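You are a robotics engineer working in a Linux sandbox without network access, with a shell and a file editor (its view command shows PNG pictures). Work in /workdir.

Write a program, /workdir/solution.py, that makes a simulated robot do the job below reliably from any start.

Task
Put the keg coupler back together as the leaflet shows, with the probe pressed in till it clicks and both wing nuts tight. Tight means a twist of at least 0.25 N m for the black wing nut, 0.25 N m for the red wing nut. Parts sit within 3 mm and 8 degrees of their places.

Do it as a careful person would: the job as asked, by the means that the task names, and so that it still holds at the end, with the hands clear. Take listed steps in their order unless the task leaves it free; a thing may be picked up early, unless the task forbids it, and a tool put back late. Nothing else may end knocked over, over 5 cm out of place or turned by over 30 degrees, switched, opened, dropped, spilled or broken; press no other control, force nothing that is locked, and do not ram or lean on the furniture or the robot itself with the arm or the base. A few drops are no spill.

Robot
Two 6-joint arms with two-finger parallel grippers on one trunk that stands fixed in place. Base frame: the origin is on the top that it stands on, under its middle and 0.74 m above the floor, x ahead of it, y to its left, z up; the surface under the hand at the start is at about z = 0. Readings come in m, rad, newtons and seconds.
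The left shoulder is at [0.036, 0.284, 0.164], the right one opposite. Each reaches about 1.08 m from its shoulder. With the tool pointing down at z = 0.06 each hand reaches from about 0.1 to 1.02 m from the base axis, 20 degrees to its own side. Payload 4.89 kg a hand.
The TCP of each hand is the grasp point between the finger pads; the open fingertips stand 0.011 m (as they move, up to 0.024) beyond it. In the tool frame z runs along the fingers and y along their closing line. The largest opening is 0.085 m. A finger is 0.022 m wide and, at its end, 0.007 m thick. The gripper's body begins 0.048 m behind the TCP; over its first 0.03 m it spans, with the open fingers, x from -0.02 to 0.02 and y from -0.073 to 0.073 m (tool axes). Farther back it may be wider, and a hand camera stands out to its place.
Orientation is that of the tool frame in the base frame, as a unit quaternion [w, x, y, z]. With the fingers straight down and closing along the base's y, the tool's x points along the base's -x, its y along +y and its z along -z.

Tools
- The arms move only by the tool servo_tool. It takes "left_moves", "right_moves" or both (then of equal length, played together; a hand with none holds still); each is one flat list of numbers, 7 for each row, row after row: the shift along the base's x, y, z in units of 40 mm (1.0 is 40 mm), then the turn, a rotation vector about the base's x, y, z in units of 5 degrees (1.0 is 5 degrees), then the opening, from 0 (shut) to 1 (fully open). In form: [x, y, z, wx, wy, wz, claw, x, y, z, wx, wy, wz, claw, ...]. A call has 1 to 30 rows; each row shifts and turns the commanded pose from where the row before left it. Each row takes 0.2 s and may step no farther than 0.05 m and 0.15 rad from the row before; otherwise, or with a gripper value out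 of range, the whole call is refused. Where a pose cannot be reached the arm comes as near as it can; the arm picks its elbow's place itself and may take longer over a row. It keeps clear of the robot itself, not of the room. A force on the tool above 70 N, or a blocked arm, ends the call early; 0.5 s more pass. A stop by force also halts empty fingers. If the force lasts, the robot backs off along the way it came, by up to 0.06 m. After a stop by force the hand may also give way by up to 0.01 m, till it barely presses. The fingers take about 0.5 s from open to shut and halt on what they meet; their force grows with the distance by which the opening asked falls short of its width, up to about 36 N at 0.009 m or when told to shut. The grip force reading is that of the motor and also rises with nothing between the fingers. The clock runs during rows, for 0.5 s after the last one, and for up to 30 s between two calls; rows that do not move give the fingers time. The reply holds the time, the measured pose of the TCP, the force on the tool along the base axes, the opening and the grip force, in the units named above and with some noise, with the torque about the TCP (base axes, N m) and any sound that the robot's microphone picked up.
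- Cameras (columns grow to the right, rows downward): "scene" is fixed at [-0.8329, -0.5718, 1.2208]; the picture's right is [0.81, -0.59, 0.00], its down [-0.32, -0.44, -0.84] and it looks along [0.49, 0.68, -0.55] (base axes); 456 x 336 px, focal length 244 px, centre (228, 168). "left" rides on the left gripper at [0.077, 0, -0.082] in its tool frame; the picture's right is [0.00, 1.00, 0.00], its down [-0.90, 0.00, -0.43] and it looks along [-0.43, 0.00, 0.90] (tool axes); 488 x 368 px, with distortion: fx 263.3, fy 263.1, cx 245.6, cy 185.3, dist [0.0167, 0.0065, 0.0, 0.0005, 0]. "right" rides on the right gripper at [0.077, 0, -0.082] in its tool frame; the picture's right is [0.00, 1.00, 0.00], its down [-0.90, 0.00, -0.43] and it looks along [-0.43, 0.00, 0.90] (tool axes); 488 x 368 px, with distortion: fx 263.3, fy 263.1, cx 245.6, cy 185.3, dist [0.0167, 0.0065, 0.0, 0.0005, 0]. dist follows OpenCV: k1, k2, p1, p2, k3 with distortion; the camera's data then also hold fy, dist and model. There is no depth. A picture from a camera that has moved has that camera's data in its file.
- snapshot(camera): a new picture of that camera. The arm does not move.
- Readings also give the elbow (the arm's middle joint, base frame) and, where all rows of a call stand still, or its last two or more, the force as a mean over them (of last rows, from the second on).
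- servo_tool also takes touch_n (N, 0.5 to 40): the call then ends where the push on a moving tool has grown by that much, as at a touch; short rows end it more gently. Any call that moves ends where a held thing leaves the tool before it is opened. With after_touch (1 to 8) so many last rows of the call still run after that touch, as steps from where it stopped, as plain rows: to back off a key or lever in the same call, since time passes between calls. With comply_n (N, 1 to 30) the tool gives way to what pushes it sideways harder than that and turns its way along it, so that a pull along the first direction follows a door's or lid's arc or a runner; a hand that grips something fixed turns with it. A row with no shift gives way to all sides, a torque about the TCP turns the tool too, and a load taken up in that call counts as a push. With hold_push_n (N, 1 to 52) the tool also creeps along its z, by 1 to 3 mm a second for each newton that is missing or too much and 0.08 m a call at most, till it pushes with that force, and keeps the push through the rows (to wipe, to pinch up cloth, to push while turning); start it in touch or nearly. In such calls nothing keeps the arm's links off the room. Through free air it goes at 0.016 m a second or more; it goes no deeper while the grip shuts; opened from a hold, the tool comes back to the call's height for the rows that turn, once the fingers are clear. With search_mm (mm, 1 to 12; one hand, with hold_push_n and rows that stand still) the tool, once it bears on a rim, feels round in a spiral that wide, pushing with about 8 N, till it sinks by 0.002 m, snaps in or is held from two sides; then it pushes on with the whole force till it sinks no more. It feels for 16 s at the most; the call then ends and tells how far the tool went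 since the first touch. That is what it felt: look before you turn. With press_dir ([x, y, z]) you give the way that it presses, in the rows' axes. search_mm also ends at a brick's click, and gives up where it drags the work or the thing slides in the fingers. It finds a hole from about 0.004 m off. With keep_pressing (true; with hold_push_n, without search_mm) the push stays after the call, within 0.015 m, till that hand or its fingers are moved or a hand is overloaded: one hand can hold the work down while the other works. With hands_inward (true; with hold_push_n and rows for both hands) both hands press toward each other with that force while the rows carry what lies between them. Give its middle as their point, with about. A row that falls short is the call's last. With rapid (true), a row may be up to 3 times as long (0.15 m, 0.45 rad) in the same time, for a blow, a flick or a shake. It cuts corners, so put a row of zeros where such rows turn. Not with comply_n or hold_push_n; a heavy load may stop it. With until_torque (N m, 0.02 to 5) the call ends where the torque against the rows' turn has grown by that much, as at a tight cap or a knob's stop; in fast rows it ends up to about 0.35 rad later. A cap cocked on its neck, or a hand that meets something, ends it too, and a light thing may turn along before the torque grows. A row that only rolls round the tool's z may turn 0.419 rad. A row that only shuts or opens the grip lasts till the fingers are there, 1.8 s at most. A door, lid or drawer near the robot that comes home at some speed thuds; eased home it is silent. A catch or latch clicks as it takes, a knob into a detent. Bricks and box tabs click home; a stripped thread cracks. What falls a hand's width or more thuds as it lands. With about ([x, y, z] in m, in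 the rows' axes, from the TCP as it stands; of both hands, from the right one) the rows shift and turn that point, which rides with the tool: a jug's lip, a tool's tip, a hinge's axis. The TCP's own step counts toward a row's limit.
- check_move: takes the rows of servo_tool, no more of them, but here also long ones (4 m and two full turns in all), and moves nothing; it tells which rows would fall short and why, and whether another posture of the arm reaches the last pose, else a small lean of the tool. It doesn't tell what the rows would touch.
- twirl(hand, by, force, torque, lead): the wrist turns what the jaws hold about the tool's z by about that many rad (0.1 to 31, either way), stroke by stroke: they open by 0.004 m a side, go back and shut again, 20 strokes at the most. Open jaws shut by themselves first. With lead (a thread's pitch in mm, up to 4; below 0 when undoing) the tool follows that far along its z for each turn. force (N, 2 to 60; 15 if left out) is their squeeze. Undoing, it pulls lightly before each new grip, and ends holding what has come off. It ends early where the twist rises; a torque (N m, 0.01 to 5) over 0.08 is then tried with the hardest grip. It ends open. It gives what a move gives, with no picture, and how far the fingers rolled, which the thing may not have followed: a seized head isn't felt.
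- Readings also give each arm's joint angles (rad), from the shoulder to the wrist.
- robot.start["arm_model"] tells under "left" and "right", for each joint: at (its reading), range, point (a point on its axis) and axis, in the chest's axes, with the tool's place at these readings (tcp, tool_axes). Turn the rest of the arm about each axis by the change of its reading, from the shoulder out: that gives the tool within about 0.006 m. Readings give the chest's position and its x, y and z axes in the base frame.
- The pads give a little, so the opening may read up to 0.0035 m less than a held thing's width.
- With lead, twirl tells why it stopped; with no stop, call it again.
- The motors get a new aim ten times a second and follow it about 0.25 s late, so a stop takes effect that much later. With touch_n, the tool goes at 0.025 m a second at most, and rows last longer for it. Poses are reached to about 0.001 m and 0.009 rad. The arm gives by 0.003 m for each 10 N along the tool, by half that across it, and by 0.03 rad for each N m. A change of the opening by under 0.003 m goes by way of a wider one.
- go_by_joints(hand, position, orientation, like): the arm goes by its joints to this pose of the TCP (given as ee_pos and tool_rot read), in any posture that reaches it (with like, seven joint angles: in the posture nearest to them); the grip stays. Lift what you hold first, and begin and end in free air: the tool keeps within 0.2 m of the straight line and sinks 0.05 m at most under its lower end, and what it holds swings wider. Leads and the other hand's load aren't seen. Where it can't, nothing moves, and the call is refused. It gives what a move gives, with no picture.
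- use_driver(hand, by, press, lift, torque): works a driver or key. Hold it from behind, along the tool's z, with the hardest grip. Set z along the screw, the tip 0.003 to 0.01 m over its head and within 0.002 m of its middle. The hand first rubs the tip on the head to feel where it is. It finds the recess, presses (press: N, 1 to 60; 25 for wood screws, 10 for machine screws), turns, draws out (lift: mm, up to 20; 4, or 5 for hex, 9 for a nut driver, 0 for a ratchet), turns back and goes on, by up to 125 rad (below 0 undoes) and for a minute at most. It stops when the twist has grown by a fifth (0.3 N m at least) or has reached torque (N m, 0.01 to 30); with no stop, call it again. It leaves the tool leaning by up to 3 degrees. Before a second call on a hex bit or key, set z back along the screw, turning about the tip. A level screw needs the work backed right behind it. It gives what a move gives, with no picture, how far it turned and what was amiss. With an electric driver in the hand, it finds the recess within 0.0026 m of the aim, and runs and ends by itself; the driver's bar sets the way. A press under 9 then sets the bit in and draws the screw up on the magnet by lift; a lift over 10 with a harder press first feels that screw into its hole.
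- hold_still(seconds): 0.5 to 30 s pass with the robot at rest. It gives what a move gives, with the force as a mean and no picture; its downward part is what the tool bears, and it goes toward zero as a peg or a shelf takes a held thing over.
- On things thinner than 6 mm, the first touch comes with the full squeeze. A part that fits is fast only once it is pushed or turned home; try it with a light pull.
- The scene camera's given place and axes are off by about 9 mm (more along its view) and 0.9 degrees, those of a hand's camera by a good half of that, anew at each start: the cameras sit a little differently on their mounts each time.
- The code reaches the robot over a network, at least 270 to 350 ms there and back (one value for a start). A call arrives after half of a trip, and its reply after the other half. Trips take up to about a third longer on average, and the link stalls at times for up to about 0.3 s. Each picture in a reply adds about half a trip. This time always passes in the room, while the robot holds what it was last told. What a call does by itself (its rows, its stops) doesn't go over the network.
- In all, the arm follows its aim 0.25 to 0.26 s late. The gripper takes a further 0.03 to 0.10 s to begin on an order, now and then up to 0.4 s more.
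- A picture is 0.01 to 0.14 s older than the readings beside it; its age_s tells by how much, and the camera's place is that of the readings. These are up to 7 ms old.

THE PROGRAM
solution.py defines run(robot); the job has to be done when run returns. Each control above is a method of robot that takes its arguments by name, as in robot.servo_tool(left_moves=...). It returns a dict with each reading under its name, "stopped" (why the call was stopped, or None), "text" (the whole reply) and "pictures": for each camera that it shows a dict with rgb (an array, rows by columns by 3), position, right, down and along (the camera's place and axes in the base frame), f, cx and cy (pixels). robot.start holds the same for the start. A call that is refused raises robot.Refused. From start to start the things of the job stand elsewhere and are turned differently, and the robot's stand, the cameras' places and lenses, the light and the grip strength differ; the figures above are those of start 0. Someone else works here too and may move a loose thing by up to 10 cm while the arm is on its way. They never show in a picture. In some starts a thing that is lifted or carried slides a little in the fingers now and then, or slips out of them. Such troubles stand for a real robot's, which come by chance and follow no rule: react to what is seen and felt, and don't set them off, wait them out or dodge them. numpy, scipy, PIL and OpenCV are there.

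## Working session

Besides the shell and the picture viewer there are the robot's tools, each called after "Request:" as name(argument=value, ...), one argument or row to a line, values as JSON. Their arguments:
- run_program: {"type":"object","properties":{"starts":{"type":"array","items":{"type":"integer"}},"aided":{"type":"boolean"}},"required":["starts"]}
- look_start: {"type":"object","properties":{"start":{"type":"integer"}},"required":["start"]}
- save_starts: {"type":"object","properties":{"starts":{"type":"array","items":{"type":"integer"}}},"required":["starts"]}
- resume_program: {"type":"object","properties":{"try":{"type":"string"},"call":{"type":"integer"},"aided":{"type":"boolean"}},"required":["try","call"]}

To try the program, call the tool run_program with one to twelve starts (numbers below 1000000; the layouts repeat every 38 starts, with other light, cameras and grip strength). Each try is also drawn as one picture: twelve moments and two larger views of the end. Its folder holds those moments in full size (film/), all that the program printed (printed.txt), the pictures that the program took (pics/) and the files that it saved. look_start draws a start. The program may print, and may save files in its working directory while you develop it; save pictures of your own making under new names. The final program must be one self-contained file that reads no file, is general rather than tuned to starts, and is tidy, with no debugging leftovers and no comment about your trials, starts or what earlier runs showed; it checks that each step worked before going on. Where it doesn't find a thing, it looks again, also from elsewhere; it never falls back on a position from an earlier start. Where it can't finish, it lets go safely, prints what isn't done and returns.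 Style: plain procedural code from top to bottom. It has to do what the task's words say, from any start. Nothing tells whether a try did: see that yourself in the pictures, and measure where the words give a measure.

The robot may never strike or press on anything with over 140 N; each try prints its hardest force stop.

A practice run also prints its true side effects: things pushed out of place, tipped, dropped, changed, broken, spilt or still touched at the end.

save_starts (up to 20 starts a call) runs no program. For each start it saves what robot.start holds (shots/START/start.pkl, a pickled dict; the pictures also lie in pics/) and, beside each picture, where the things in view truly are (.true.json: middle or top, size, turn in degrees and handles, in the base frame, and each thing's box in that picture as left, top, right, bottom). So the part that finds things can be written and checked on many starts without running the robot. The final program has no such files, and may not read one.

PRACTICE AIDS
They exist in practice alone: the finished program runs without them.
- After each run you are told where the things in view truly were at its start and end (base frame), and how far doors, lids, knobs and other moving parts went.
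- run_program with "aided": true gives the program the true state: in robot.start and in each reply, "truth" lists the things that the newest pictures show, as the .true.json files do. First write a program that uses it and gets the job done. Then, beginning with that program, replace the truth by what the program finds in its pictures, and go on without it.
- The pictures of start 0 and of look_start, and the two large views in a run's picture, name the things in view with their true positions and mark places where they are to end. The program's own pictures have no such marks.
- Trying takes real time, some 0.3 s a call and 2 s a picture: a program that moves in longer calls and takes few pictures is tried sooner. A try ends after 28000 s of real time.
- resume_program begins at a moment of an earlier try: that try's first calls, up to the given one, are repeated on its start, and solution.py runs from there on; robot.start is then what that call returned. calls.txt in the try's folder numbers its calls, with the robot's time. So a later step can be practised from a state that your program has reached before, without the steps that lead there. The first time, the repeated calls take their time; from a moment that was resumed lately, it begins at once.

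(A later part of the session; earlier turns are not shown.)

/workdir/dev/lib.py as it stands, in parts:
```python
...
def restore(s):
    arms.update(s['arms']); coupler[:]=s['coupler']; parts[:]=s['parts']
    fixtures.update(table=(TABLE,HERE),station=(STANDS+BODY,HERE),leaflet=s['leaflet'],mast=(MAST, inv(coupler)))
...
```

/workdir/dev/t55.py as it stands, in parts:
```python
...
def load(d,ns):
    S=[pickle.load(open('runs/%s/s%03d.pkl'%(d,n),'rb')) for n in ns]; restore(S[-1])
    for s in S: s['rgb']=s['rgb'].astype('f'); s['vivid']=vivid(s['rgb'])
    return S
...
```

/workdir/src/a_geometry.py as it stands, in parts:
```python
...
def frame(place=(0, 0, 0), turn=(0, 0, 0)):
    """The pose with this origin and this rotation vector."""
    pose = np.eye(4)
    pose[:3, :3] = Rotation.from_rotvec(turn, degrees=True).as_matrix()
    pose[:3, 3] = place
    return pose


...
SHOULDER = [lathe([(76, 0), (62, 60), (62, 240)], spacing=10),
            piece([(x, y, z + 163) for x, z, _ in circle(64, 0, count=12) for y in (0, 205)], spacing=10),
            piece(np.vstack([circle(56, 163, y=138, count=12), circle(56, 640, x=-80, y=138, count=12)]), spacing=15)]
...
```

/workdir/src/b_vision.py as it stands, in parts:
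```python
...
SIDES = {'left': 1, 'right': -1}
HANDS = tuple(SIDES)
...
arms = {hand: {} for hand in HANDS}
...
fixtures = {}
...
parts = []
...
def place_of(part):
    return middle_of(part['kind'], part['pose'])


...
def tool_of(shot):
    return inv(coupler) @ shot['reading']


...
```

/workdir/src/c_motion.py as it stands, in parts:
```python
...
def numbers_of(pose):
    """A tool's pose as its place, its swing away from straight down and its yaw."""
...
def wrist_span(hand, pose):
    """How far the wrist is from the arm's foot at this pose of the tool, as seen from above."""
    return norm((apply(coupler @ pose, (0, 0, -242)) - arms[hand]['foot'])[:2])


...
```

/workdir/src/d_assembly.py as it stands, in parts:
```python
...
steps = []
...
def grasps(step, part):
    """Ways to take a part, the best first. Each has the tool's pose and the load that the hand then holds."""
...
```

```bash
cd /workdir; for s in 49 56 57 58 63 76; do echo == $s; grep -B4 -A5 "tighten yaw" runs/039_start$s/log.txt | cut -c1-150; done
```

```text
== 49
 669 servo [5, 0.18] the torque grew by the amount asked tcp [ -0.2  -0.2 146.3] F[-1. -0. -0.] T-0.21 w32.8 []
 673 stroke 75..-105 ended -3 snug 1
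 674 seen_on_seat s56 ok 0.54 foot 117.0 mid [  0.   0. 129.] T0 Y164 err [ 0.2  0.3 -0. ] true T0 Y163
 693 servo [23]  asked tcp [-33.2  -0.  149.6] F[-3. -2.  1.] T0.02 w0.1 []
 696 tighten yaw -16 tight 1
 697 seen_on_seat s57 ok 0.43 foot 117.7 mid [  0.    0.  129.7] T0 Y153 err [ 0.2 -0.7  0.7] true T1 Y154
 718 servo [5, 0.18] the torque grew by the amount asked tcp [ -0.6   0.1 147.8] F[ 0. -1. -0.] T-0.04 w33.6 []
 721 stroke 162..-105 ended 161 snug 1
 739 seen_on_seat s59 ok 0.51 foot 117.0 mid [  0.   0. 129.] T0 Y157 err [ 0.2  0.3 -0. ] true T0 Y156
 751 locate valve s61 0.70 mid [ 83.5 109.   10.5] T0 Y0 err [ 0.7  0.3 -0.5] true T0 Y95 known 8 real 1137
--
1266 servo [5, 0.18] the torque grew by the amount asked tcp [ -0.2  72.  102.4] F[ 1. -1. -0.] T-0.30 w33.0 []
1270 stroke -27..-153 ended -92 snug 1
1271 seen_on_seat s98 ok 0.58 foot 73.0 mid [ 0. 72. 85.] T0 Y103 err [ 0.2  0.3 -0. ] true T0 Y103
1287 servo [23]  asked tcp [-20.6  99.6 104.7] F[-2.  0.  1.] T0.05 w0.0 []
1290 tighten yaw -77 tight 1
1291 seen_on_seat s99 ok 0.59 foot 73.0 mid [ 0. 72. 85.] T0 Y98 err [ 0.2  0.3 -0. ] true T0 Y100
1309 servo [5, 0.18] the torque grew by the amount asked tcp [  0.1  71.5 104. ] F[1. 0. 0.] T-0.21 w33.0 []
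1312 stroke -60..-153 ended -65 snug 1
1332 seen_on_seat s101 ok 0.61 foot 73.0 mid [ 0. 72. 85.] T0 Y100 err [ 0.2  0.3 -0. ] true T0 Y100
1340 END real 1728 8
== 56
 571 servo [5, 0.18] the torque grew by the amount asked tcp [  0.6  -0.  145.9] F[ 0.  1. -0.] T-0.25 w32.6 []
 575 stroke 75..-105 ended 5 snug 1
 576 seen_on_seat s45 ok 0.50 foot 117.0 mid [  0.   0. 129.] T0 Y171 err [ 0.1  0.  -0. ] true T0 Y-10
 594 servo [23]  asked tcp [-33.5  -3.6 149.5] F[-1. -3.  1.] T-0.02 w0.0 []
 596 tighten yaw -9 tight 1
 598 seen_on_seat s46 ok 0.47 foot 117.4 mid [  0.    0.  129.4] T0 Y159 err [ 0.1 -1.   0.4] true T1 Y-19
 618 servo [5, 0.18] the torque grew by the amount asked tcp [  0.5  -0.  147.6] F[0. 1. 0.] T-0.03 w34.1 []
 622 stroke 165..-105 ended 164 snug 1
 641 seen_on_seat s48 ok 0.55 foot 117.0 mid [  0.   0. 129.] T0 Y166 err [ 0.1  0.  -0. ] true T0 Y-14
 654 locate valve s50 0.76 mid [-164.3  144.9   10.5] T0 Y0 err [ 0.2  0.3 -0.5] true T0 Y171 known 8 real 1035
--
1305 servo [5, 0.18] the torque grew by the amount asked tcp [ -0.5  70.5 102.6] F[ 0. -0. -1.] T-0.19 w32.7 []
1308 stroke -27..-153 ended -89 snug 1
1310 seen_on_seat s97 ok 0.60 foot 73.0 mid [ 0. 72. 85.] T0 Y108 err [ 0.3  0.  -0. ] true T0 Y-72
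1327 servo [23]  asked tcp [-21.1  98.3 105.3] F[-1. -1.  0.] T0.00 w0.1 []
1330 tighten yaw -72 tight 1
1331 seen_on_seat s98 ok 0.54 foot 73.0 mid [ 0. 72. 85.] T0 Y102 err [ 0.3  0.  -0. ] true T0 Y-80
1348 servo [5, 0.18] the torque grew by the amount asked tcp [ -0.1  71.8 103. ] F[1. 0. 1.] T-0.06 w33.1 []
1351 stroke -54..-153 ended -56 snug 1
1371 seen_on_seat s100 ok 0.65 foot 73.0 mid [ 0. 72. 85.] T0 Y108 err [ 0.3  0.  -0. ] true T0 Y-73
1378 END real 1721 8
== 57
 543 servo [5, 0.18] the torque grew by the amount asked tcp [ -0.6   0.1 145.6] F[-0.  1.  1.] T-0.15 w32.9 []
 547 stroke 75..-105 ended -1 snug 1
 548 seen_on_seat s45 ok 0.60 foot 117.0 mid [  0.   0. 129.] T0 Y165 err [ 0.3  0.1 -0. ] true T0 Y164
 565 servo [23]  asked tcp [-33.2  -0.8 149.8] F[-1. -2.  2.] T0.00 w0.2 []
 568 tighten yaw -15 tight 1
 570 seen_on_seat s46 ok 0.51 foot 117.5 mid [  0.    0.  129.5] T0 Y154 err [ 0.3 -0.9  0.5] true T1 Y155
 591 servo [5, 0.18] the torque grew by the amount asked tcp [ -0.5  -0.3 148.8] F[ 1.  1. -0.] T0.00 w34.0 []
 595 stroke 162..-105 ended 161 snug 1
 615 seen_on_seat s48 ok 0.54 foot 117.1 mid [  0.    0.  129.1] T0 Y162 err [0.3 0.1 0.1] true T0 Y161
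 625 locate valve s50 0.72 mid [-49.1   5.9  15.5] T0 Y0 err [ 0.2  0.1 -0.5] true T0 Y123 known 8 real 808
--
1092 servo [5, 0.18] the torque grew by the amount asked tcp [ -0.8  71.3 103.2] F[-0.  0.  0.] T-0.14 w33.8 []
1096 stroke 81..27 ended 54 snug 1
1097 seen_on_seat s81 ok 0.63 foot 73.0 mid [ 0. 72. 85.] T0 Y15 err [ 0.3  0.1 -0. ] true T0 Y-164
1114 servo [23]  asked tcp [ 27.   92.3 104.9] F[-1.  2. -0.] T-0.03 w0.0 []
1118 tighten yaw 15 tight 1
1119 seen_on_seat s82 ok 0.65 foot 73.0 mid [ 0. 72. 85.] T0 Y10 err [ 0.3  0.1 -0. ] true T0 Y-170
1135 servo [5, 0.18] the torque grew by the amount asked tcp [  0.   71.9 103.4] F[ 0. -0.  1.] T-0.16 w33.8 []
1139 stroke -27..-153 ended -32 snug 1
1158 seen_on_seat s84 ok 0.60 foot 73.0 mid [ 0. 72. 85.] T0 Y10 err [ 0.3  0.1 -0. ] true T0 Y-170
1166 END real 1392 8
== 58
 565 servo [5, 0.18] the torque grew by the amount asked tcp [ -0.3  -0.1 146.7] F[-1.  1.  1.] T-0.10 w32.8 []
 569 stroke 75..-105 ended -7 snug 1
 570 seen_on_seat s45 ok 0.52 foot 117.0 mid [  0.   0. 129.] T0 Y158 err [ 0.2  0.2 -0. ] true T0 Y159
 587 servo [23]  asked tcp [-33.5   2.5 149.4] F[-2. -4.  2.] T-0.02 w0.2 []
 590 tighten yaw -22 tight 1
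 591 seen_on_seat s46 ok 0.49 foot 117.0 mid [  0.   0. 129.] T0 Y149 err [ 0.2 -0.8 -0. ] true T1 Y150
 613 servo [5, 0.18] the torque grew by the amount asked tcp [  0.3   0.1 147.2] F[ 1.  0. -1.] T-0.01 w33.6 []
 617 stroke 159..-105 ended 158 snug 1
 636 seen_on_seat s48 ok 0.51 foot 117.0 mid [  0.   0. 129.] T0 Y152 err [ 0.2 -0.8 -0. ] true T0 Y152
 657 locate valve s50 0.77 mid [-175.   152.7   10.5] T0 Y0 err [ 0.2 -0.1 -0.5] true T0 Y-148 known 8 real 798
--
1045 servo [5, 0.18] the torque grew by the amount asked tcp [ -0.4  71.4 101.2] F[ 3. -1.  0.] T-0.35 w32.7 []
1048 stroke 153..27 ended 77 snug 1
1050 seen_on_seat s75 ok 0.65 foot 73.0 mid [ 0. 72. 85.] T0 Y93 err [ 0.2  0.2 -0. ] true T0 Y-87
1070 servo [23]  asked tcp [-15.5 101.9 105.6] F[ 0. -0.  0.] T0.00 w0.1 []
1073 tighten yaw -87 tight 1
1075 seen_on_seat s76 ok 0.59 foot 73.0 mid [ 0. 72. 85.] T0 Y91 err [ 0.2  0.2 -0. ] true T0 Y-90
1097 servo [5, 0.18] the torque grew by the amount asked tcp [ -0.2  72.1 103.5] F[ 1. -2. -0.] T-0.30 w32.7 []
1101 stroke 114..27 ended 103 snug 1
1120 seen_on_seat s78 ok 0.64 foot 73.0 mid [ 0. 72. 85.] T0 Y87 err [ 0.2  0.2 -0. ] true T0 Y-93
1127 END real 1287 8
== 63
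 565 servo [5, 0.18] the torque grew by the amount asked tcp [ -0.7  -0.3 147.2] F[-2.  0.  0.] T-0.23 w32.7 []
 569 stroke 15..-165 ended -3 snug 1
 570 seen_on_seat s46 ok 0.60 foot 117.0 mid [  0.   0. 129.] T0 Y163 err [ 0.2  0.1 -0. ] true T0 Y-18
 588 servo [23]  asked tcp [-33.1  -0.3 150. ] F[-1. -5. -0.] T-0.05 w0.2 []
 590 tighten yaw -17 tight 1
 592 seen_on_seat s47 ok 0.49 foot 117.3 mid [  0.    0.  129.3] T0 Y154 err [ 0.2 -0.9  0.3] true T1 Y-25
 608 servo [5, 0.18] the torque grew by the amount asked tcp [  0.5   0.5 147.9] F[ 0. -1.  1.] T-0.15 w33.7 []
 612 stroke -12..-165 ended -13 snug 1
 630 seen_on_seat s49 ok 0.55 foot 117.0 mid [  0.   0. 129.] T0 Y161 err [ 0.2 -0.9  0. ] true T1 Y-19
 648 locate valve s51 0.73 mid [67.8 88.2 10.5] T0 Y0 err [ 0.   0.4 -0.5] true T0 Y-87 known 8 real 838
--
1032 servo [5, 0.18] the torque grew by the amount asked tcp [ -0.3  72.  101.6] F[-0.  1. -0.] T-0.01 w32.7 []
1036 stroke 153..27 ended 86 snug 1
1038 seen_on_seat s76 ok 0.65 foot 73.0 mid [ 0. 72. 85.] T0 Y103 err [ 0.2  0.1 -0. ] true T0 Y102
1059 servo [23]  asked tcp [-19.8 100.9 105.8] F[-0. -0. -0.] T-0.01 w0.0 []
1062 tighten yaw -77 tight 1
1063 seen_on_seat s77 ok 0.54 foot 73.0 mid [ 0. 72. 85.] T0 Y98 err [ 0.2  0.1 -0. ] true T0 Y97
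1086 servo [5, 0.18] the torque grew by the amount asked tcp [  0.1  71.5 103.4] F[-1. -0.  1.] T-0.28 w32.8 []
1090 stroke 120..27 ended 117 snug 1
1111 seen_on_seat s79 ok 0.66 foot 73.0 mid [ 0. 72. 85.] T0 Y102 err [ 0.2  0.1 -0. ] true T0 Y101
1119 END real 1322 8
== 76
 553 servo [5, 0.18] the torque grew by the amount asked tcp [ -0.3  -0.2 145.9] F[-0. -1.  0.] T-0.14 w32.9 []
 556 stroke 75..-105 ended -2 snug 1
 558 seen_on_seat s45 ok 0.55 foot 117.0 mid [  0.   0. 129.] T0 Y165 err [ 0.1  0.2 -0. ] true T0 Y164
 575 servo [23]  asked tcp [-33.8  -1.2 149.1] F[-2. -3.  1.] T0.00 w0.0 []
 578 tighten yaw -15 tight 1
 580 seen_on_seat s46 ok 0.48 foot 117.4 mid [  0.    0.  129.4] T0 Y156 err [ 0.1 -0.8  0.4] true T1 Y156
 602 servo [5, 0.18] the torque grew by the amount asked tcp [  0.1  -0.2 147.9] F[ 0. -0.  1.] T0.05 w34.1 []
 605 stroke 165..-105 ended 164 snug 1
 625 seen_on_seat s48 ok 0.52 foot 117.0 mid [  0.   0. 129.] T0 Y160 err [ 0.1  0.2 -0. ] true T0 Y160
 651 locate valve s50 0.75 mid [-147.1  216.7   10.5] T0 Y0 err [ 0.2  0.1 -0.5] true T0 Y72 known 8 real 802
--
1041 servo [5, 0.18] the torque grew by the amount asked tcp [ -0.4  72.7 101.7] F[ 2. -0.  0.] T-0.11 w32.7 []
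1044 stroke -27..-153 ended -94 snug 1
1046 seen_on_seat s75 ok 0.63 foot 73.0 mid [ 0. 72. 85.] T0 Y100 err [ 0.2  0.2 -0. ] true T0 Y-80
1062 servo [23]  asked tcp [-20.1 100.5 105.4] F[-1. -1.  0.] T-0.02 w0.0 []
1065 tighten yaw -80 tight 1
1066 seen_on_seat s76 ok 0.57 foot 73.0 mid [ 0. 72. 85.] T0 Y100 err [ 0.2  0.2 -0. ] true T0 Y-81
1084 servo [5, 0.18] the torque grew by the amount asked tcp [ -0.2  71.8 103.4] F[ 0. -0. -1.] T-0.23 w32.7 []
1087 stroke -57..-153 ended -58 snug 1
1107 seen_on_seat s78 ok 0.65 foot 73.0 mid [ 0. 72. 85.] T0 Y107 err [ 0.2  0.2 -0. ] true T0 Y-73
1115 END real 1306 8
```

```bash
cd /workdir; cut -c1-200 runs/039_start47/log.txt | grep -v "servo \[5, 0.18" | grep -v "stroke\|seen_on_seat s[0-9]* ok"
```

```text
  93 get_bearings [215.28  40.12] real 93
 137 locate probe s15 0.67 mid [ 188.7 -349.8   40. ] T0 Y142 err [-0.2  0.2 -0. ] true T0 Y140 known 8 real 457
 150 reach_for right yaw 30 pitch 0 open 36 held [-0.   0.  14.1]
 163 pick_up w23.4 g36 held [-0.1  0.  81.6]
 168 servo [] the held thing left the tool foot [  6.4 -13.1 114.2] F[ 0. -0.  0.] T-0.01 w15.2 ['heard: thud']
 168 MISHAP in put_in : the right hand stopped: stopped in row 21 (right hand): the held thing left the tool; the commanded pose is now the measured one s16
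 180 seen_on_seat s18 NOT 0.11 foot 45.8 mid [ 0.   0.  85.8] T0 Y89 err [-55.8 109.1  45.8] true T0 Y103
 193 seen_on_seat s20 NOT 0.23 foot 45.8 mid [ 0.   0.  85.8] T0 Y90 err [-55.8 109.1  45.8] true T0 Y103
 193 MISHAP in check_seat : the probe is not on its seat s20
 260 locate probe s24 0.68 mid [  56.5 -108.9   40. ] T0 Y104 err [ 0.7  0.2 -0. ] true T0 Y103 known 8 real 674
 298 reach_for right yaw 0 pitch 0 open 36 held [ 0.   0.  14.1]
 312 pick_up w23.2 g34 held [ 1.   0.  82.1]
 318 regard_load s26 0.59 held [ 0.7 -0.1 83. ] yaw -13 mid [  1.1   0.7 152.6] T0 Y94 err [ 1.4 -0.2 -1.4] true T0 Y95
 325 servo [3]  asked foot [ 0.5 -0.4 72.7] F[-1. -1. -2.] T0.01 w23.2 []
 352 servo [34]  asked tcp [  1.  -0. 124.] F[1. 0. 1.] T-0.02 w24.3 ['heard: snap']
 378 locate ball s30 0.66 mid [ -34.4 -296.8    5.9] T0 Y0 err [-0.3  0.3 -0.1] true T0 Y167 known 8 real 775
 408 reach_for right yaw 0 pitch 25 open 24 held [-7.  0. 22.]
 413 servo [6]  asked tcp [ -29.4 -297.8   30.5] F[ 1. -0. -1.] T0.01 w24.0 []
 420 MISHAP in pick_up : the fingers missed the ball s31
 443 locate ball s33 0.69 mid [ -37.3 -298.4    5.9] T0 Y0 err [-0.2  0.7 -0.1] true T23 Y168 known 8 real 841
 459 reach_for left yaw -165 pitch -15 open 24 held [ 7.   0.  20.5]
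 472 pick_up w12.5 g36 held [ 4.3  0.  26.6]
 482 regard_load s35 0.51 held [ 4.9  0.3 26.1] yaw -0 mid [  1.2   1.1 154.5] T0 Y-0 err [-0.6  0.2  0.5] true T36 Y-30
 487 servo [3]  asked foot [  0.4   0.6 124.5] F[ 0.  1. -1.] T0.00 w12.5 []
 512 locate retainer s38 0.69 mid [-114.4  -21.8    7.5] T0 Y0 err [ 0.9  0.4 -0.5] true T0 Y30 known 8 real 909
 523 reach_for left yaw 0 pitch 15 open 33 held [ 0.   0.  19.8]
 537 pick_up w19.3 g33 held [-5.2 -0.  33.2]
 542 regard_load s40 0.60 held [-4.8  0.3 31.1] yaw -0 mid [ -1.6  -1.4 157.6] T1 Y0 err [-1.3  0.8  1.6] true T1 Y25
 547 servo [3]  asked foot [  0.    0.2 126.3] F[-0. -0.  0.] T0.00 w19.3 []
 552 servo [6, 4, [0, 0, -1]] it sank and bears again, or is held from two sides foot [ -1.6   0.9 120.6] F[-0. -0.  2.] T0.00 w19.3 []
 573 locate tailpiece s43 0.59 mid [ 60.5 -70.1  18.5] T0 Y0 err [-0.3 -0.   0.5] true T0 Y8 known 8 real 976
 582 reach_for right yaw 0 pitch 0 open 22 held [-0.   0.  17.5]
 595 pick_up w10.8 g34 held [ 0.5  0.  40.3]
 600 regard_load s45 0.64 held [ 0.3 -0.1 39.9] yaw 0 mid [  0.3  -0.2 170.5] T1 Y0 err [ 0.6 -0.1  0.5] true T0 Y8
 605 servo [3]  asked foot [  0.1  -1.  130. ] F[-0. -0.  1.] T-0.01 w10.8 []
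 622 servo [6, 4, [0, 0, -1]] None foot [  4.2  -0.6 125.9] F[ 1. -0.  5.] T0.00 w10.4 []
 648 locate black nut s48 0.56 mid [91.7 89.5 12. ] T0 Y103 err [-0.   0.6  0. ] true T0 Y-77 known 8 real 1077
 667 reach_for left yaw -77 pitch 0 open 46 held [-0.   0.  17.4]
 680 pick_up w34.1 g34 held [ 0.3 -0.  26.6]
 687 regard_load s50 0.60 held [-1.2  0.5 29.4] yaw -0 mid [  0.8   0.9 194.7] T2 Y179 err [ 1.   0.1 -2.3] true T0 Y0
 698 servo [3]  asked foot [  0.   -0.3 121.9] F[-0.  0. -1.] T-0.03 w34.1 []
 744 seen_on_seat s53 NOT 0.38 foot 121.6 mid [  0.    0.  133.6] T0 Y110 err [0.3 0.1 0.6] true T0 Y1
 832 seen_on_seat s58 NOT 0.40 foot 117.0 mid [  0.   0. 129.] T0 Y1 err [ 0.3  0.1 -1. ] true T0 Y-179
 912 servo [23]  asked tcp [-33.    0.8 149.8] F[-2. -4. -0.] T-0.03 w0.1 []
 915 tighten yaw -16 tight 1
 916 seen_on_seat s63 NOT 0.31 foot 118.2 mid [  0.    0.  130.2] T0 Y152 err [ 0.3 -0.9  1.2] true T1 Y-27
 981 locate valve s69 0.69 mid [-152.9   29.8   10.5] T0 Y0 err [ 0.4  0.9 -0.5] true T0 Y-77 known 8 real 1452
 993 reach_for left yaw 45 pitch 15 open 33 held [ 0.   0.  19.8]
1006 pick_up w20.5 g34 held [-3.3 -0.  37.4]
1013 regard_load s71 0.64 held [-2.9 -0.  33.6] yaw 0 mid [  0.1  72.9 117.4] T2 Y-44 err [-1.6 -0.   3.4] true T3 Y-92
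1018 servo [3]  asked foot [-0.4 72.3 80.2] F[-1. -0.  1.] T0.01 w21.0 []
1021 servo [6, 4, [0, 0, -1]] it sank and bears again, or is held from two sides foot [-1.2 71.9 73.2] F[-0.  0.  1.] T0.05 w21.0 []
1042 locate tailpiece s74 0.52 mid [-75.9 -30.8  18.5] T0 Y0 err [0.4 0.4 0.5] true T0 Y80 known 8 real 1503
1057 reach_for left yaw -15 pitch 0 open 22 held [-0.  -0.  17.5]
1070 pick_up w10.9 g33 held [-0.8 -0.  39.6]
1073 servo [] the held thing left the tool foot [-37.8  19.5 164.5] F[ 1.  1. -0.] T-0.02 w0.0 ['heard: thud']
1073 MISHAP in put_in : the left hand stopped: stopped in row 12 (left hand): the held thing left the tool; the commanded pose is now the measured one s75
1110 locate tailpiece s81 0.48 mid [-97.8  -9.5   8.1] T101 Y-32 err [-0.5  0.7  0.1] true T101 Y35 known 8 real 1562
1120 reach_for left yaw -32 pitch 15 open 22 held [-0. -0. 22.]
1133 pick_up w10.7 g34 held [-24.1   0.   10. ]
1133 MISHAP in put_in : the tailpiece has to be taken in another grip s82
1146 servo [3]  asked foot [124.2 101.4  10.1] F[ 1.  1. -0.] T-0.04 w10.7 []
1150 set_down mid [124.2 119.7  12.2] T83 Y89 err [ 124.5  119.9 -132.8] true T0 Y16
1177 locate tailpiece s86 0.51 mid [124.4 121.2   8.1] T101 Y-90 err [-0.2  0.3  0.1] true T101 Y-37 known 8 real 1617
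1191 reach_for left yaw 90 pitch 52 open 22 held [-7.  0. 22.]
1204 pick_up w10.6 g36 held [ 9.3 -0.  35.4]
1218 regard_load s88 0.28 held [15.5  0.1 40.9] yaw 0 mid [ -0.6  72.2 119.7] T1 Y-0 err [-1.3  0.3 -1.3] true T5 Y-15
1223 servo [3]  asked foot [-0.1 71.5 83.9] F[ 1. -0. -0.] T-0.01 w10.6 []
1229 seen_on_seat s89 NOT 0.40 foot 85.5 mid [  0.  72. 104.] T0 Y-0 err [2.3 0.1 1. ] true T18 Y-17
1248 seen_on_seat s91 NOT 0.33 foot 85.5 mid [  0.  72. 104.] T0 Y-0 err [2.3 0.1 1. ] true T18 Y-17
1248 MISHAP in check_seat : the tailpiece is not on its seat s91
1262 locate tailpiece s93 0.58 mid [ -2.8  72.  104.1] T18 Y-178 err [-0.5  0.1  1.1] true T18 Y-17 known 8 real 1684
1267 reach_for left yaw 1 pitch 0 open 22 held [ 0.   0.  17.5]
1280 pick_up w10.3 g37 held [-7.9 -0.  37.4]
1284 regard_load s95 0.51 held [-7.8  0.2 37.9] yaw 0 mid [  0.5  70.8 124.8] T0 Y180 err [-0.2 -0.   0.8] true T0 Y-16
1290 servo [3]  asked foot [ 0.  72.  83.1] F[ 0. -0. -0.] T0.04 w10.3 []
1316 locate red nut s98 0.74 mid [-78.2 171.   12. ] T0 Y171 err [0.2 0.1 0. ] true T0 Y-9 known 8 real 1727
1331 reach_for right yaw -9 pitch 45 open 46 held [-3.5 -0.  17.4]
1332 MISHAP in pick_up : the red nut is no longer where it was s99
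1430 locate red nut s107 0.67 mid [-110.7  245.2   12. ] T0 Y171 err [-0.3  0.4 -0. ] true T0 Y-9 known 8 real 1811
1522 servo [6]  asked tcp [-121.5  248.6   26.9] F[-0. -1. -1.] T-0.03 w0.0 []
1525 nudge_out mid [-100.7  236.8   12. ] T0 Y171 err [ 9.7 -8.  -0. ] true T0 Y-9 [array([-117.,  223.,   61.,   43.,   12.,  -75.]), array([ 185., -330.,  369.,    0.,   -0.,    0.])]
1525 MISHAP in reach_for : no hand could grasp the red nut where it lay s107
1564 locate red nut s111 0.68 mid [-96.5 234.4  12. ] T0 Y10 err [-0.1 -0.4 -0. ] true T0 Y10 known 8 real 1972
1624 MISHAP in nudge_out : the right hand fell short s111
1662 locate red nut s115 0.65 mid [-96.8 234.8  12. ] T0 Y10 err [-0.4 -0.  -0. ] true T0 Y10 known 8 real 2101
1722 MISHAP in nudge_out : the right hand fell short s115
1762 locate red nut s119 0.65 mid [-96.6 234.7  12. ] T0 Y10 err [-0.2 -0.2 -0. ] true T0 Y10 known 8 real 2230
1821 MISHAP in nudge_out : the right hand fell short s119
1858 locate red nut s123 0.65 mid [-96.5 235.1  12. ] T0 Y10 err [-0.1  0.2  0. ] true T0 Y10 known 8 real 2350
1922 MISHAP in nudge_out : the right hand fell short s123
1959 locate red nut s127 0.65 mid [-96.8 234.8  12. ] T0 Y10 err [-0.4 -0.   0. ] true T0 Y10 known 8 real 2477
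2021 MISHAP in nudge_out : the right hand fell short s127
2058 locate red nut s131 0.66 mid [-96.6 234.8  12. ] T0 Y10 err [-0.2 -0.   0. ] true T0 Y10 known 8 real 2597
2121 MISHAP in nudge_out : the right hand fell short s131
2158 locate red nut s135 0.64 mid [-97.1 234.5  12. ] T0 Y10 err [-0.7 -0.3 -0. ] true T0 Y10 known 8 real 2708
2216 MISHAP in nudge_out : the right hand fell short s135
2254 locate red nut s139 0.65 mid [-96.3 234.7  12. ] T0 Y10 err [ 0.1 -0.1  0. ] true T0 Y10 known 8 real 2826
2311 END real 2919 7
```

```bash
cd /workdir; for s in 56 57 49 61 62; do echo == $s; grep -B4 -A3 MISHAP runs/039_start$s/log.txt | cut -c1-175; done
```

```text
== 56
 682 regard_load s52 0.49 held [ 0.   0.1 48.5] yaw 0 mid [ -1.   72.5 103.6] T2 Y-1 err [ 6.3 -0.4 -8.4] true T0 Y157
 688 servo [3]  asked foot [-0.2 71.9 72.8] F[ 1. -0.  1.] T0.02 w19.5 []
 693 seen_on_seat s53 NOT 0.61 foot 68.0 mid [ 0.  72.  78.5] T0 Y-0 err [  6.3   0.  -14.5] true T0 Y157
 712 seen_on_seat s55 NOT 0.16 foot 68.0 mid [ 0.  72.  78.5] T0 Y-0 err [  6.3   0.  -14.5] true T0 Y157
 712 MISHAP in check_seat : the valve is not on its seat s55
 726 locate valve s57 0.71 mid [-4.3 72.2 91.3] T9 Y180 err [ 2.   0.2 -1.7] true T0 Y157 known 8 real 1109
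 732 reach_for left yaw -9 pitch 0 open 33 held [-0.   0.  19.8]
 746 pick_up w20.2 g33 held [-2.3  0.  38.1]
--
 763 seen_on_seat s60 ok 0.61 foot 65.5 mid [ 0. 72. 76.] T0 Y0 err [ 0.3  0.  -0. ] true T0 Y165
 782 locate tailpiece s62 0.73 mid [-82.  -57.8   8.1] T101 Y-2 err [ 0.  -0.6  0.1] true T101 Y92 known 8 real 1165
 792 reach_for right yaw -2 pitch -15 open 22 held [ 0. -0. 22.]
 810 pick_up w9.2 g15 held [-27.3  -0.   25.2]
 810 MISHAP in put_in : the tailpiece has to be taken in another grip s63
 823 servo [3]  asked foot [-131.1 -124.8    1.3] F[-0. -1.  0.] T0.03 w0.0 []
 827 set_down mid [-135.5 -120.4   18.7] T20 Y135 err [-53.5 -63.1  10.7] true T101 Y92
 841 seen_on_seat s65 ok 0.66 foot 65.5 mid [ 0. 72. 76.] T0 Y0 err [ 0.3  0.  -0. ] true T0 Y165
 857 locate tailpiece s67 0.74 mid [-151.6 -102.2    8.1] T101 Y-48 err [0.3 0.2 0.1] true T101 Y46 known 8 real 1243
 868 reach_for right yaw -48 pitch 0 open 22 held [ 0. -0. 22.]
 881 pick_up w10.5 g33 held [-21.4  -0.   17.5]
 881 MISHAP in put_in : the tailpiece has to be taken in another grip s68
 891 servo [3]  asked foot [-115.9 -160.1    9.6] F[ 0.  0. -0.] T0.02 w10.5 []
 895 set_down mid [-134.2 -160.2   12.4] T81 Y180 err [ 17.7 -57.8   4.4] true T101 Y46
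 906 seen_on_seat s70 ok 0.66 foot 65.5 mid [ 0. 72. 76.] T0 Y-0 err [ 0.3  0.  -0. ] true T0 Y165
 922 locate tailpiece s72 0.49 mid [-134.  -160.1    8.1] T101 Y-2 err [-0.3  0.2  0.1] true T101 Y91 known 8 real 1309
 932 reach_for right yaw -2 pitch -36 open 22 held [ 7.  0. 22.]
 945 pick_up w10.2 g34 held [-18.2   0.   33.1]
 945 MISHAP in put_in : the tailpiece has to be taken in another grip s73
 958 servo [3]  asked foot [-174.4 -160.4    0.4] F[-0. -0. -0.] T-0.02 w10.2 []
 962 set_down mid [-174.5 -160.4   18.9] T0 Y179 err [-40.8  -0.   10.9] true T101 Y91
 974 seen_on_seat s75 ok 0.66 foot 65.5 mid [ 0. 72. 76.] T0 Y0 err [ 0.3  0.  -0. ] true T0 Y165
== 57
 659 servo [3]  asked foot [ 0.3 71.4 75.1] F[ 1.  0. -0.] T0.03 w19.5 []
 664 seen_on_seat s53 ok 0.73 foot 65.9 mid [ 0.  72.  76.4] T0 Y-0 err [0.3 0.1 0.4] true T0 Y105
 688 locate tailpiece s55 0.71 mid [ -89.5 -360.    18.5] T0 Y0 err [-0.1  0.1  0.5] true T0 Y-34 known 8 real 871
 703 reach_for left yaw 60 pitch 25 open 22 held [-0.   0.  17.5]
 708 MISHAP in pick_up : the fingers did not get down to the tailpiece s56
 726 seen_on_seat s58 ok 0.73 foot 66.1 mid [ 0.  72.  76.6] T0 Y-0 err [0.3 0.1 0.6] true T0 Y105
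 745 locate tailpiece s60 0.70 mid [ -89.5 -359.9   18.5] T0 Y0 err [-0.2  0.2  0.5] true T0 Y-34 known 8 real 922
 755 reach_for left yaw -135 pitch -15 open 22 held [ 0.   0.  17.5]
== 49
 333 servo [3]  asked foot [ -0.5   0.  118.5] F[0. 1. 0.] T-0.04 w20.8 []
 338 seen_on_seat s29 ok 0.71 foot 115.7 mid [  0.    0.  123.2] T0 Y0 err [0.2 0.3 0.2] true T1 Y-82
 352 locate tailpiece s31 0.68 mid [ 32.3 139.5  18.5] T0 Y0 err [-0.5 -0.2  0.5] true T0 Y125 known 8 real 683
 362 reach_for left yaw -15 pitch 0 open 22 held [-0.   0.  17.5]
 364 MISHAP in pick_up : the tailpiece is no longer where it was s32
 374 seen_on_seat s34 ok 0.69 foot 115.1 mid [  0.    0.  122.6] T0 Y0 err [ 0.2  0.3 -0.4] true T1 Y-82
 418 locate tailpiece s40 0.57 mid [  -1.6 -407.8   18.5] T0 Y0 err [-0.2  0.4  0.5] true T0 Y-117 known 8 real 748
 437 reach_for right yaw 0 pitch 15 open 22 held [ 0.   0.  17.5]
--
 789 seen_on_seat s64 ok 0.67 foot 65.5 mid [ 0. 72. 76.] T0 Y0 err [ 0.2  0.3 -0. ] true T0 Y96
 805 locate tailpiece s66 0.50 mid [ 84.2 182.3   8.1] T101 Y40 err [-0.7 -0.5  0.1] true T101 Y132 known 8 real 1197
 820 reach_for left yaw -140 pitch 25 open 22 held [-3.5 -0.  22. ]
 833 pick_up w10.5 g36 held [24.1  0.  29.2]
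 833 MISHAP in put_in : the tailpiece has to be taken in another grip s67
 837 servo [] the held thing left the tool foot [ 85.4 182.9 139.6] F[ 1. -0. -1.] T-0.01 w0.0 ['heard: thud']
 837 MISHAP in set_down : the left hand stopped: stopped in row 10 (left hand): the held thing left the tool; the commanded pose is now the measured one s67
 851 seen_on_seat s69 ok 0.71 foot 65.9 mid [ 0.  72.  76.4] T0 Y0 err [0.2 0.3 0.4] true T0 Y96
 876 locate tailpiece s73 0.51 mid [ 97.2 167.6   8.1] T101 Y161 err [ 0.3 -0.1  0.1] true T101 Y69 known 8 real 1272
 888 reach_for left yaw -19 pitch 25 open 22 held [-3.5 -0.  22. ]
 901 pick_up w10.4 g34 held [22.5 -0.  28.9]
 901 MISHAP in put_in : the tailpiece has to be taken in another grip s74
 914 servo [3]  asked foot [115.1 156.8   2.8] F[-0. -0.  0.] T0.00 w10.4 []
 918 set_down mid [115.  149.6  19.9] T23 Y-90 err [ 18.2 -18.1  11.9] true T101 Y69
 934 seen_on_seat s76 ok 0.71 foot 66.1 mid [ 0.  72.  76.6] T0 Y0 err [0.2 0.3 0.6] true T0 Y96
== 61
 801 locate red nut s63 0.72 mid [-154.   112.2   12. ] T0 Y20 err [0.2 0.3 0. ] true T0 Y-160 known 8 real 1211
 811 reach_for left yaw 20 pitch 0 open 46 held [-0.   0.  17.4]
 824 pick_up w33.7 g28 held [ 0.6 -0.  28. ]
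 829 servo [] the held thing left the tool foot [-19.6  77.2 138.1] F[ 0. -1. -0.] T0.02 w27.5 ['heard: thud']
 829 MISHAP in put_in : the left hand stopped: stopped in row 16 (left hand): the held thing left the tool; the commanded pose is now the measured one s64
 841 seen_on_seat s66 ok 0.60 foot 83.0 mid [  0.   72.  101.5] T0 Y-0 err [0.2 0.1 0.5] true T0 Y-148
 939 locate red nut s82 0.74 mid [-222.4  138.    12. ] T0 Y107 err [-0.1  0.1  0. ] true T0 Y106 known 8 real 1349
 950 reach_for left yaw -73 pitch 0 open 46 held [ 0.   0.  17.4]
== 62
 331 locate tailpiece s31 0.68 mid [ -86.3 -246.8   18.5] T0 Y0 err [0.1 0.2 0.5] true T0 Y-56 known 8 real 494
 342 reach_for left yaw 45 pitch 0 open 22 held [-0.  -0.  17.5]
 355 pick_up w10.5 g30 held [ 0.4  0.  37.4]
 358 servo [] the held thing left the tool foot [ -65.5 -184.   124.5] F[-0.  0. -0.] T-0.01 w0.1 ['heard: thud']
 358 MISHAP in put_in : the left hand stopped: stopped in row 10 (left hand): the held thing left the tool; the commanded pose is now the measured one s32
 371 seen_on_seat s34 ok 0.71 foot 115.3 mid [  0.    0.  122.8] T0 Y0 err [ 0.2  0.1 -0.2] true T0 Y163
 386 locate tailpiece s36 0.75 mid [-167.2   56.    18.5] T0 Y0 err [-0.1 -0.   0.5] true T0 Y-14 known 7 real 543
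 394 reach_for left yaw 0 pitch 0 open 22 held [-0.   0.  17.5]
```

```bash
cd /workdir; awk '$2>1564 && $2<1626' runs/039_start47/calls.txt | awk '{print $4}' | uniq -c | tr '\n' ' '; python - <<'E'
import sys; sys.argv=['x']
exec(open('dev/lib.py').read())
for n in (111,112,113):
    s=pickle.load(open('runs/039_start47/s%03d.pkl'%n,'rb')); restore(s); print(n,s['hand'],numbers_of(tool_of(s)).round())
s=pickle.load(open('runs/039_start47/s116.pkl','rb')); restore(s)
print([(p['kind'],p['fitted'],place_of(p).round()) for p in parts])
part=dict(kind='red nut',pose=frame((-96.5,234.4,0),(0,0,10)),fitted=False)
parts[:]=[p for p in parts if p['fitted']]+[part]
for hand in HANDS:
    other=HANDS[hand=='left']
    fixtures['other arm'] = SHOULDER, inv(coupler) @ frame(arms[other]['foot']) @ np.diag((1, SIDES[hand], 1, 1))
    seen=[]; t0=time.time()
    for g in grasps(steps[7],part):
        if g['turn'] not in [t for t,_ in seen]: seen.append((g['turn'],round(wrist_span(hand,g['tool']))))
    print(hand,len(seen),round(time.time()-t0),[(round(t[0]),t[1],w) for t,w in seen])
E
```

```text
      1 snapshot       1 check_move       1 servo_tool       9 check_move       4 servo_tool       1 check_move 111 right [-99. 140. 181.  15.  -0.  90.]
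112 left [ 11.  81. 157.   0.   0.  30.]
113 left [ 11.  81. 157.   0.   0.  30.]
[('probe', True, array([ 0.,  0., 86.])), ('ball', True, array([ -0.,  -0., 106.])), ('retainer', True, array([  0.,   0., 122.])), ('tailpiece', True, array([  0.,   0., 146.])), ('black nut', True, array([  0.,   0., 129.])), ('valve', True, array([ 0., 72., 76.])), ('tailpiece', True, array([  0.,  72., 102.])), ('red nut', False, array([-97., 235.,  12.]))]
left 107 61 [(10, 0, 157), (-5, 0, 157), (25, 0, 157), (-20, 0, 157), (40, 0, 157), (10, 15, 183), (10, -15, 157), (-5, 15, 197), (-5, -15, 140), (25, 15, 167), (25, -15, 174), (-20, 15, 208), (-20, -15, 123), (10, 25, 209), (-170, 0, 157), (40, 15, 150), (40, -15, 189), (-155, 0, 157), (-140, 0, 157), (-5, 25, 229), (25, 25, 187), (175, 0, 157), (160, 0, 157), (-20, 25, 244), (10, -28, 176), (40, 25, 161), (-80, 0, 157), (-170, 15, 157), (-170, -15, 183), (-155, 15, 174), (-155, -15, 167), (100, 0, 157), (-5, -28, 148), (-140, 15, 189), (-140, -15, 150), (25, -28, 202), (10, 35, 236), (10, -36, 193), (175, 15, 140), (175, -15, 197), (160, 15, 123), (160, -15, 208), (-20, -28, 117), (40, -28, 224), (-5, 35, 258), (25, 35, 209), (-170, 25, 172), (-5, -36, 160), (-80, 15, 222), (25, -36, 222), (-155, 25, 196), (-140, 25, 217), (-80, -15, 93), (100, 15, 93), (10, 45, 263), (-20, 35, 277), (40, 35, 178), (-20, -36, 125), (100, -15, 222), (40, -36, 248), (175, 25, 145), (160, 25, 117), (-5, 45, 288), (25, 45, 233), (-170, -28, 216), (-80, 25, 263), (-155, -28, 192), (10, 52, 281), (-140, -28, 165), (100, 25, 56), (-80, -28, 47), (-20, 45, 309), (40, 45, 200), (100, -28, 275), (-5, 52, 307), (175, -28, 236), (25, 52, 250), (160, -28, 252), (-170, 35, 191), (-155, 35, 220), (-170, -36, 238), (-155, -36, 211), (-140, 35, 245), (-80, 35, 302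), (-140, -36, 180), (-80, -36, 33), (-20, 52, 329), (40, 52, 214), (100, 35, 34), (175, 35, 158), (100, -36, 305), (160, 35, 123), (175, -36, 261), (160, -36, 280), (-170, 45, 213), (-155, 45, 245), (-140, 45, 274), (-80, 45, 336), (100, 45, 43), (175, 45, 178), (160, 45, 139), (-170, 52, 229), (-155, 52, 262), (-140, 52, 292), (100, 52, 58), (175, 52, 191), (160, 52, 152)]
right 0 4 []
```

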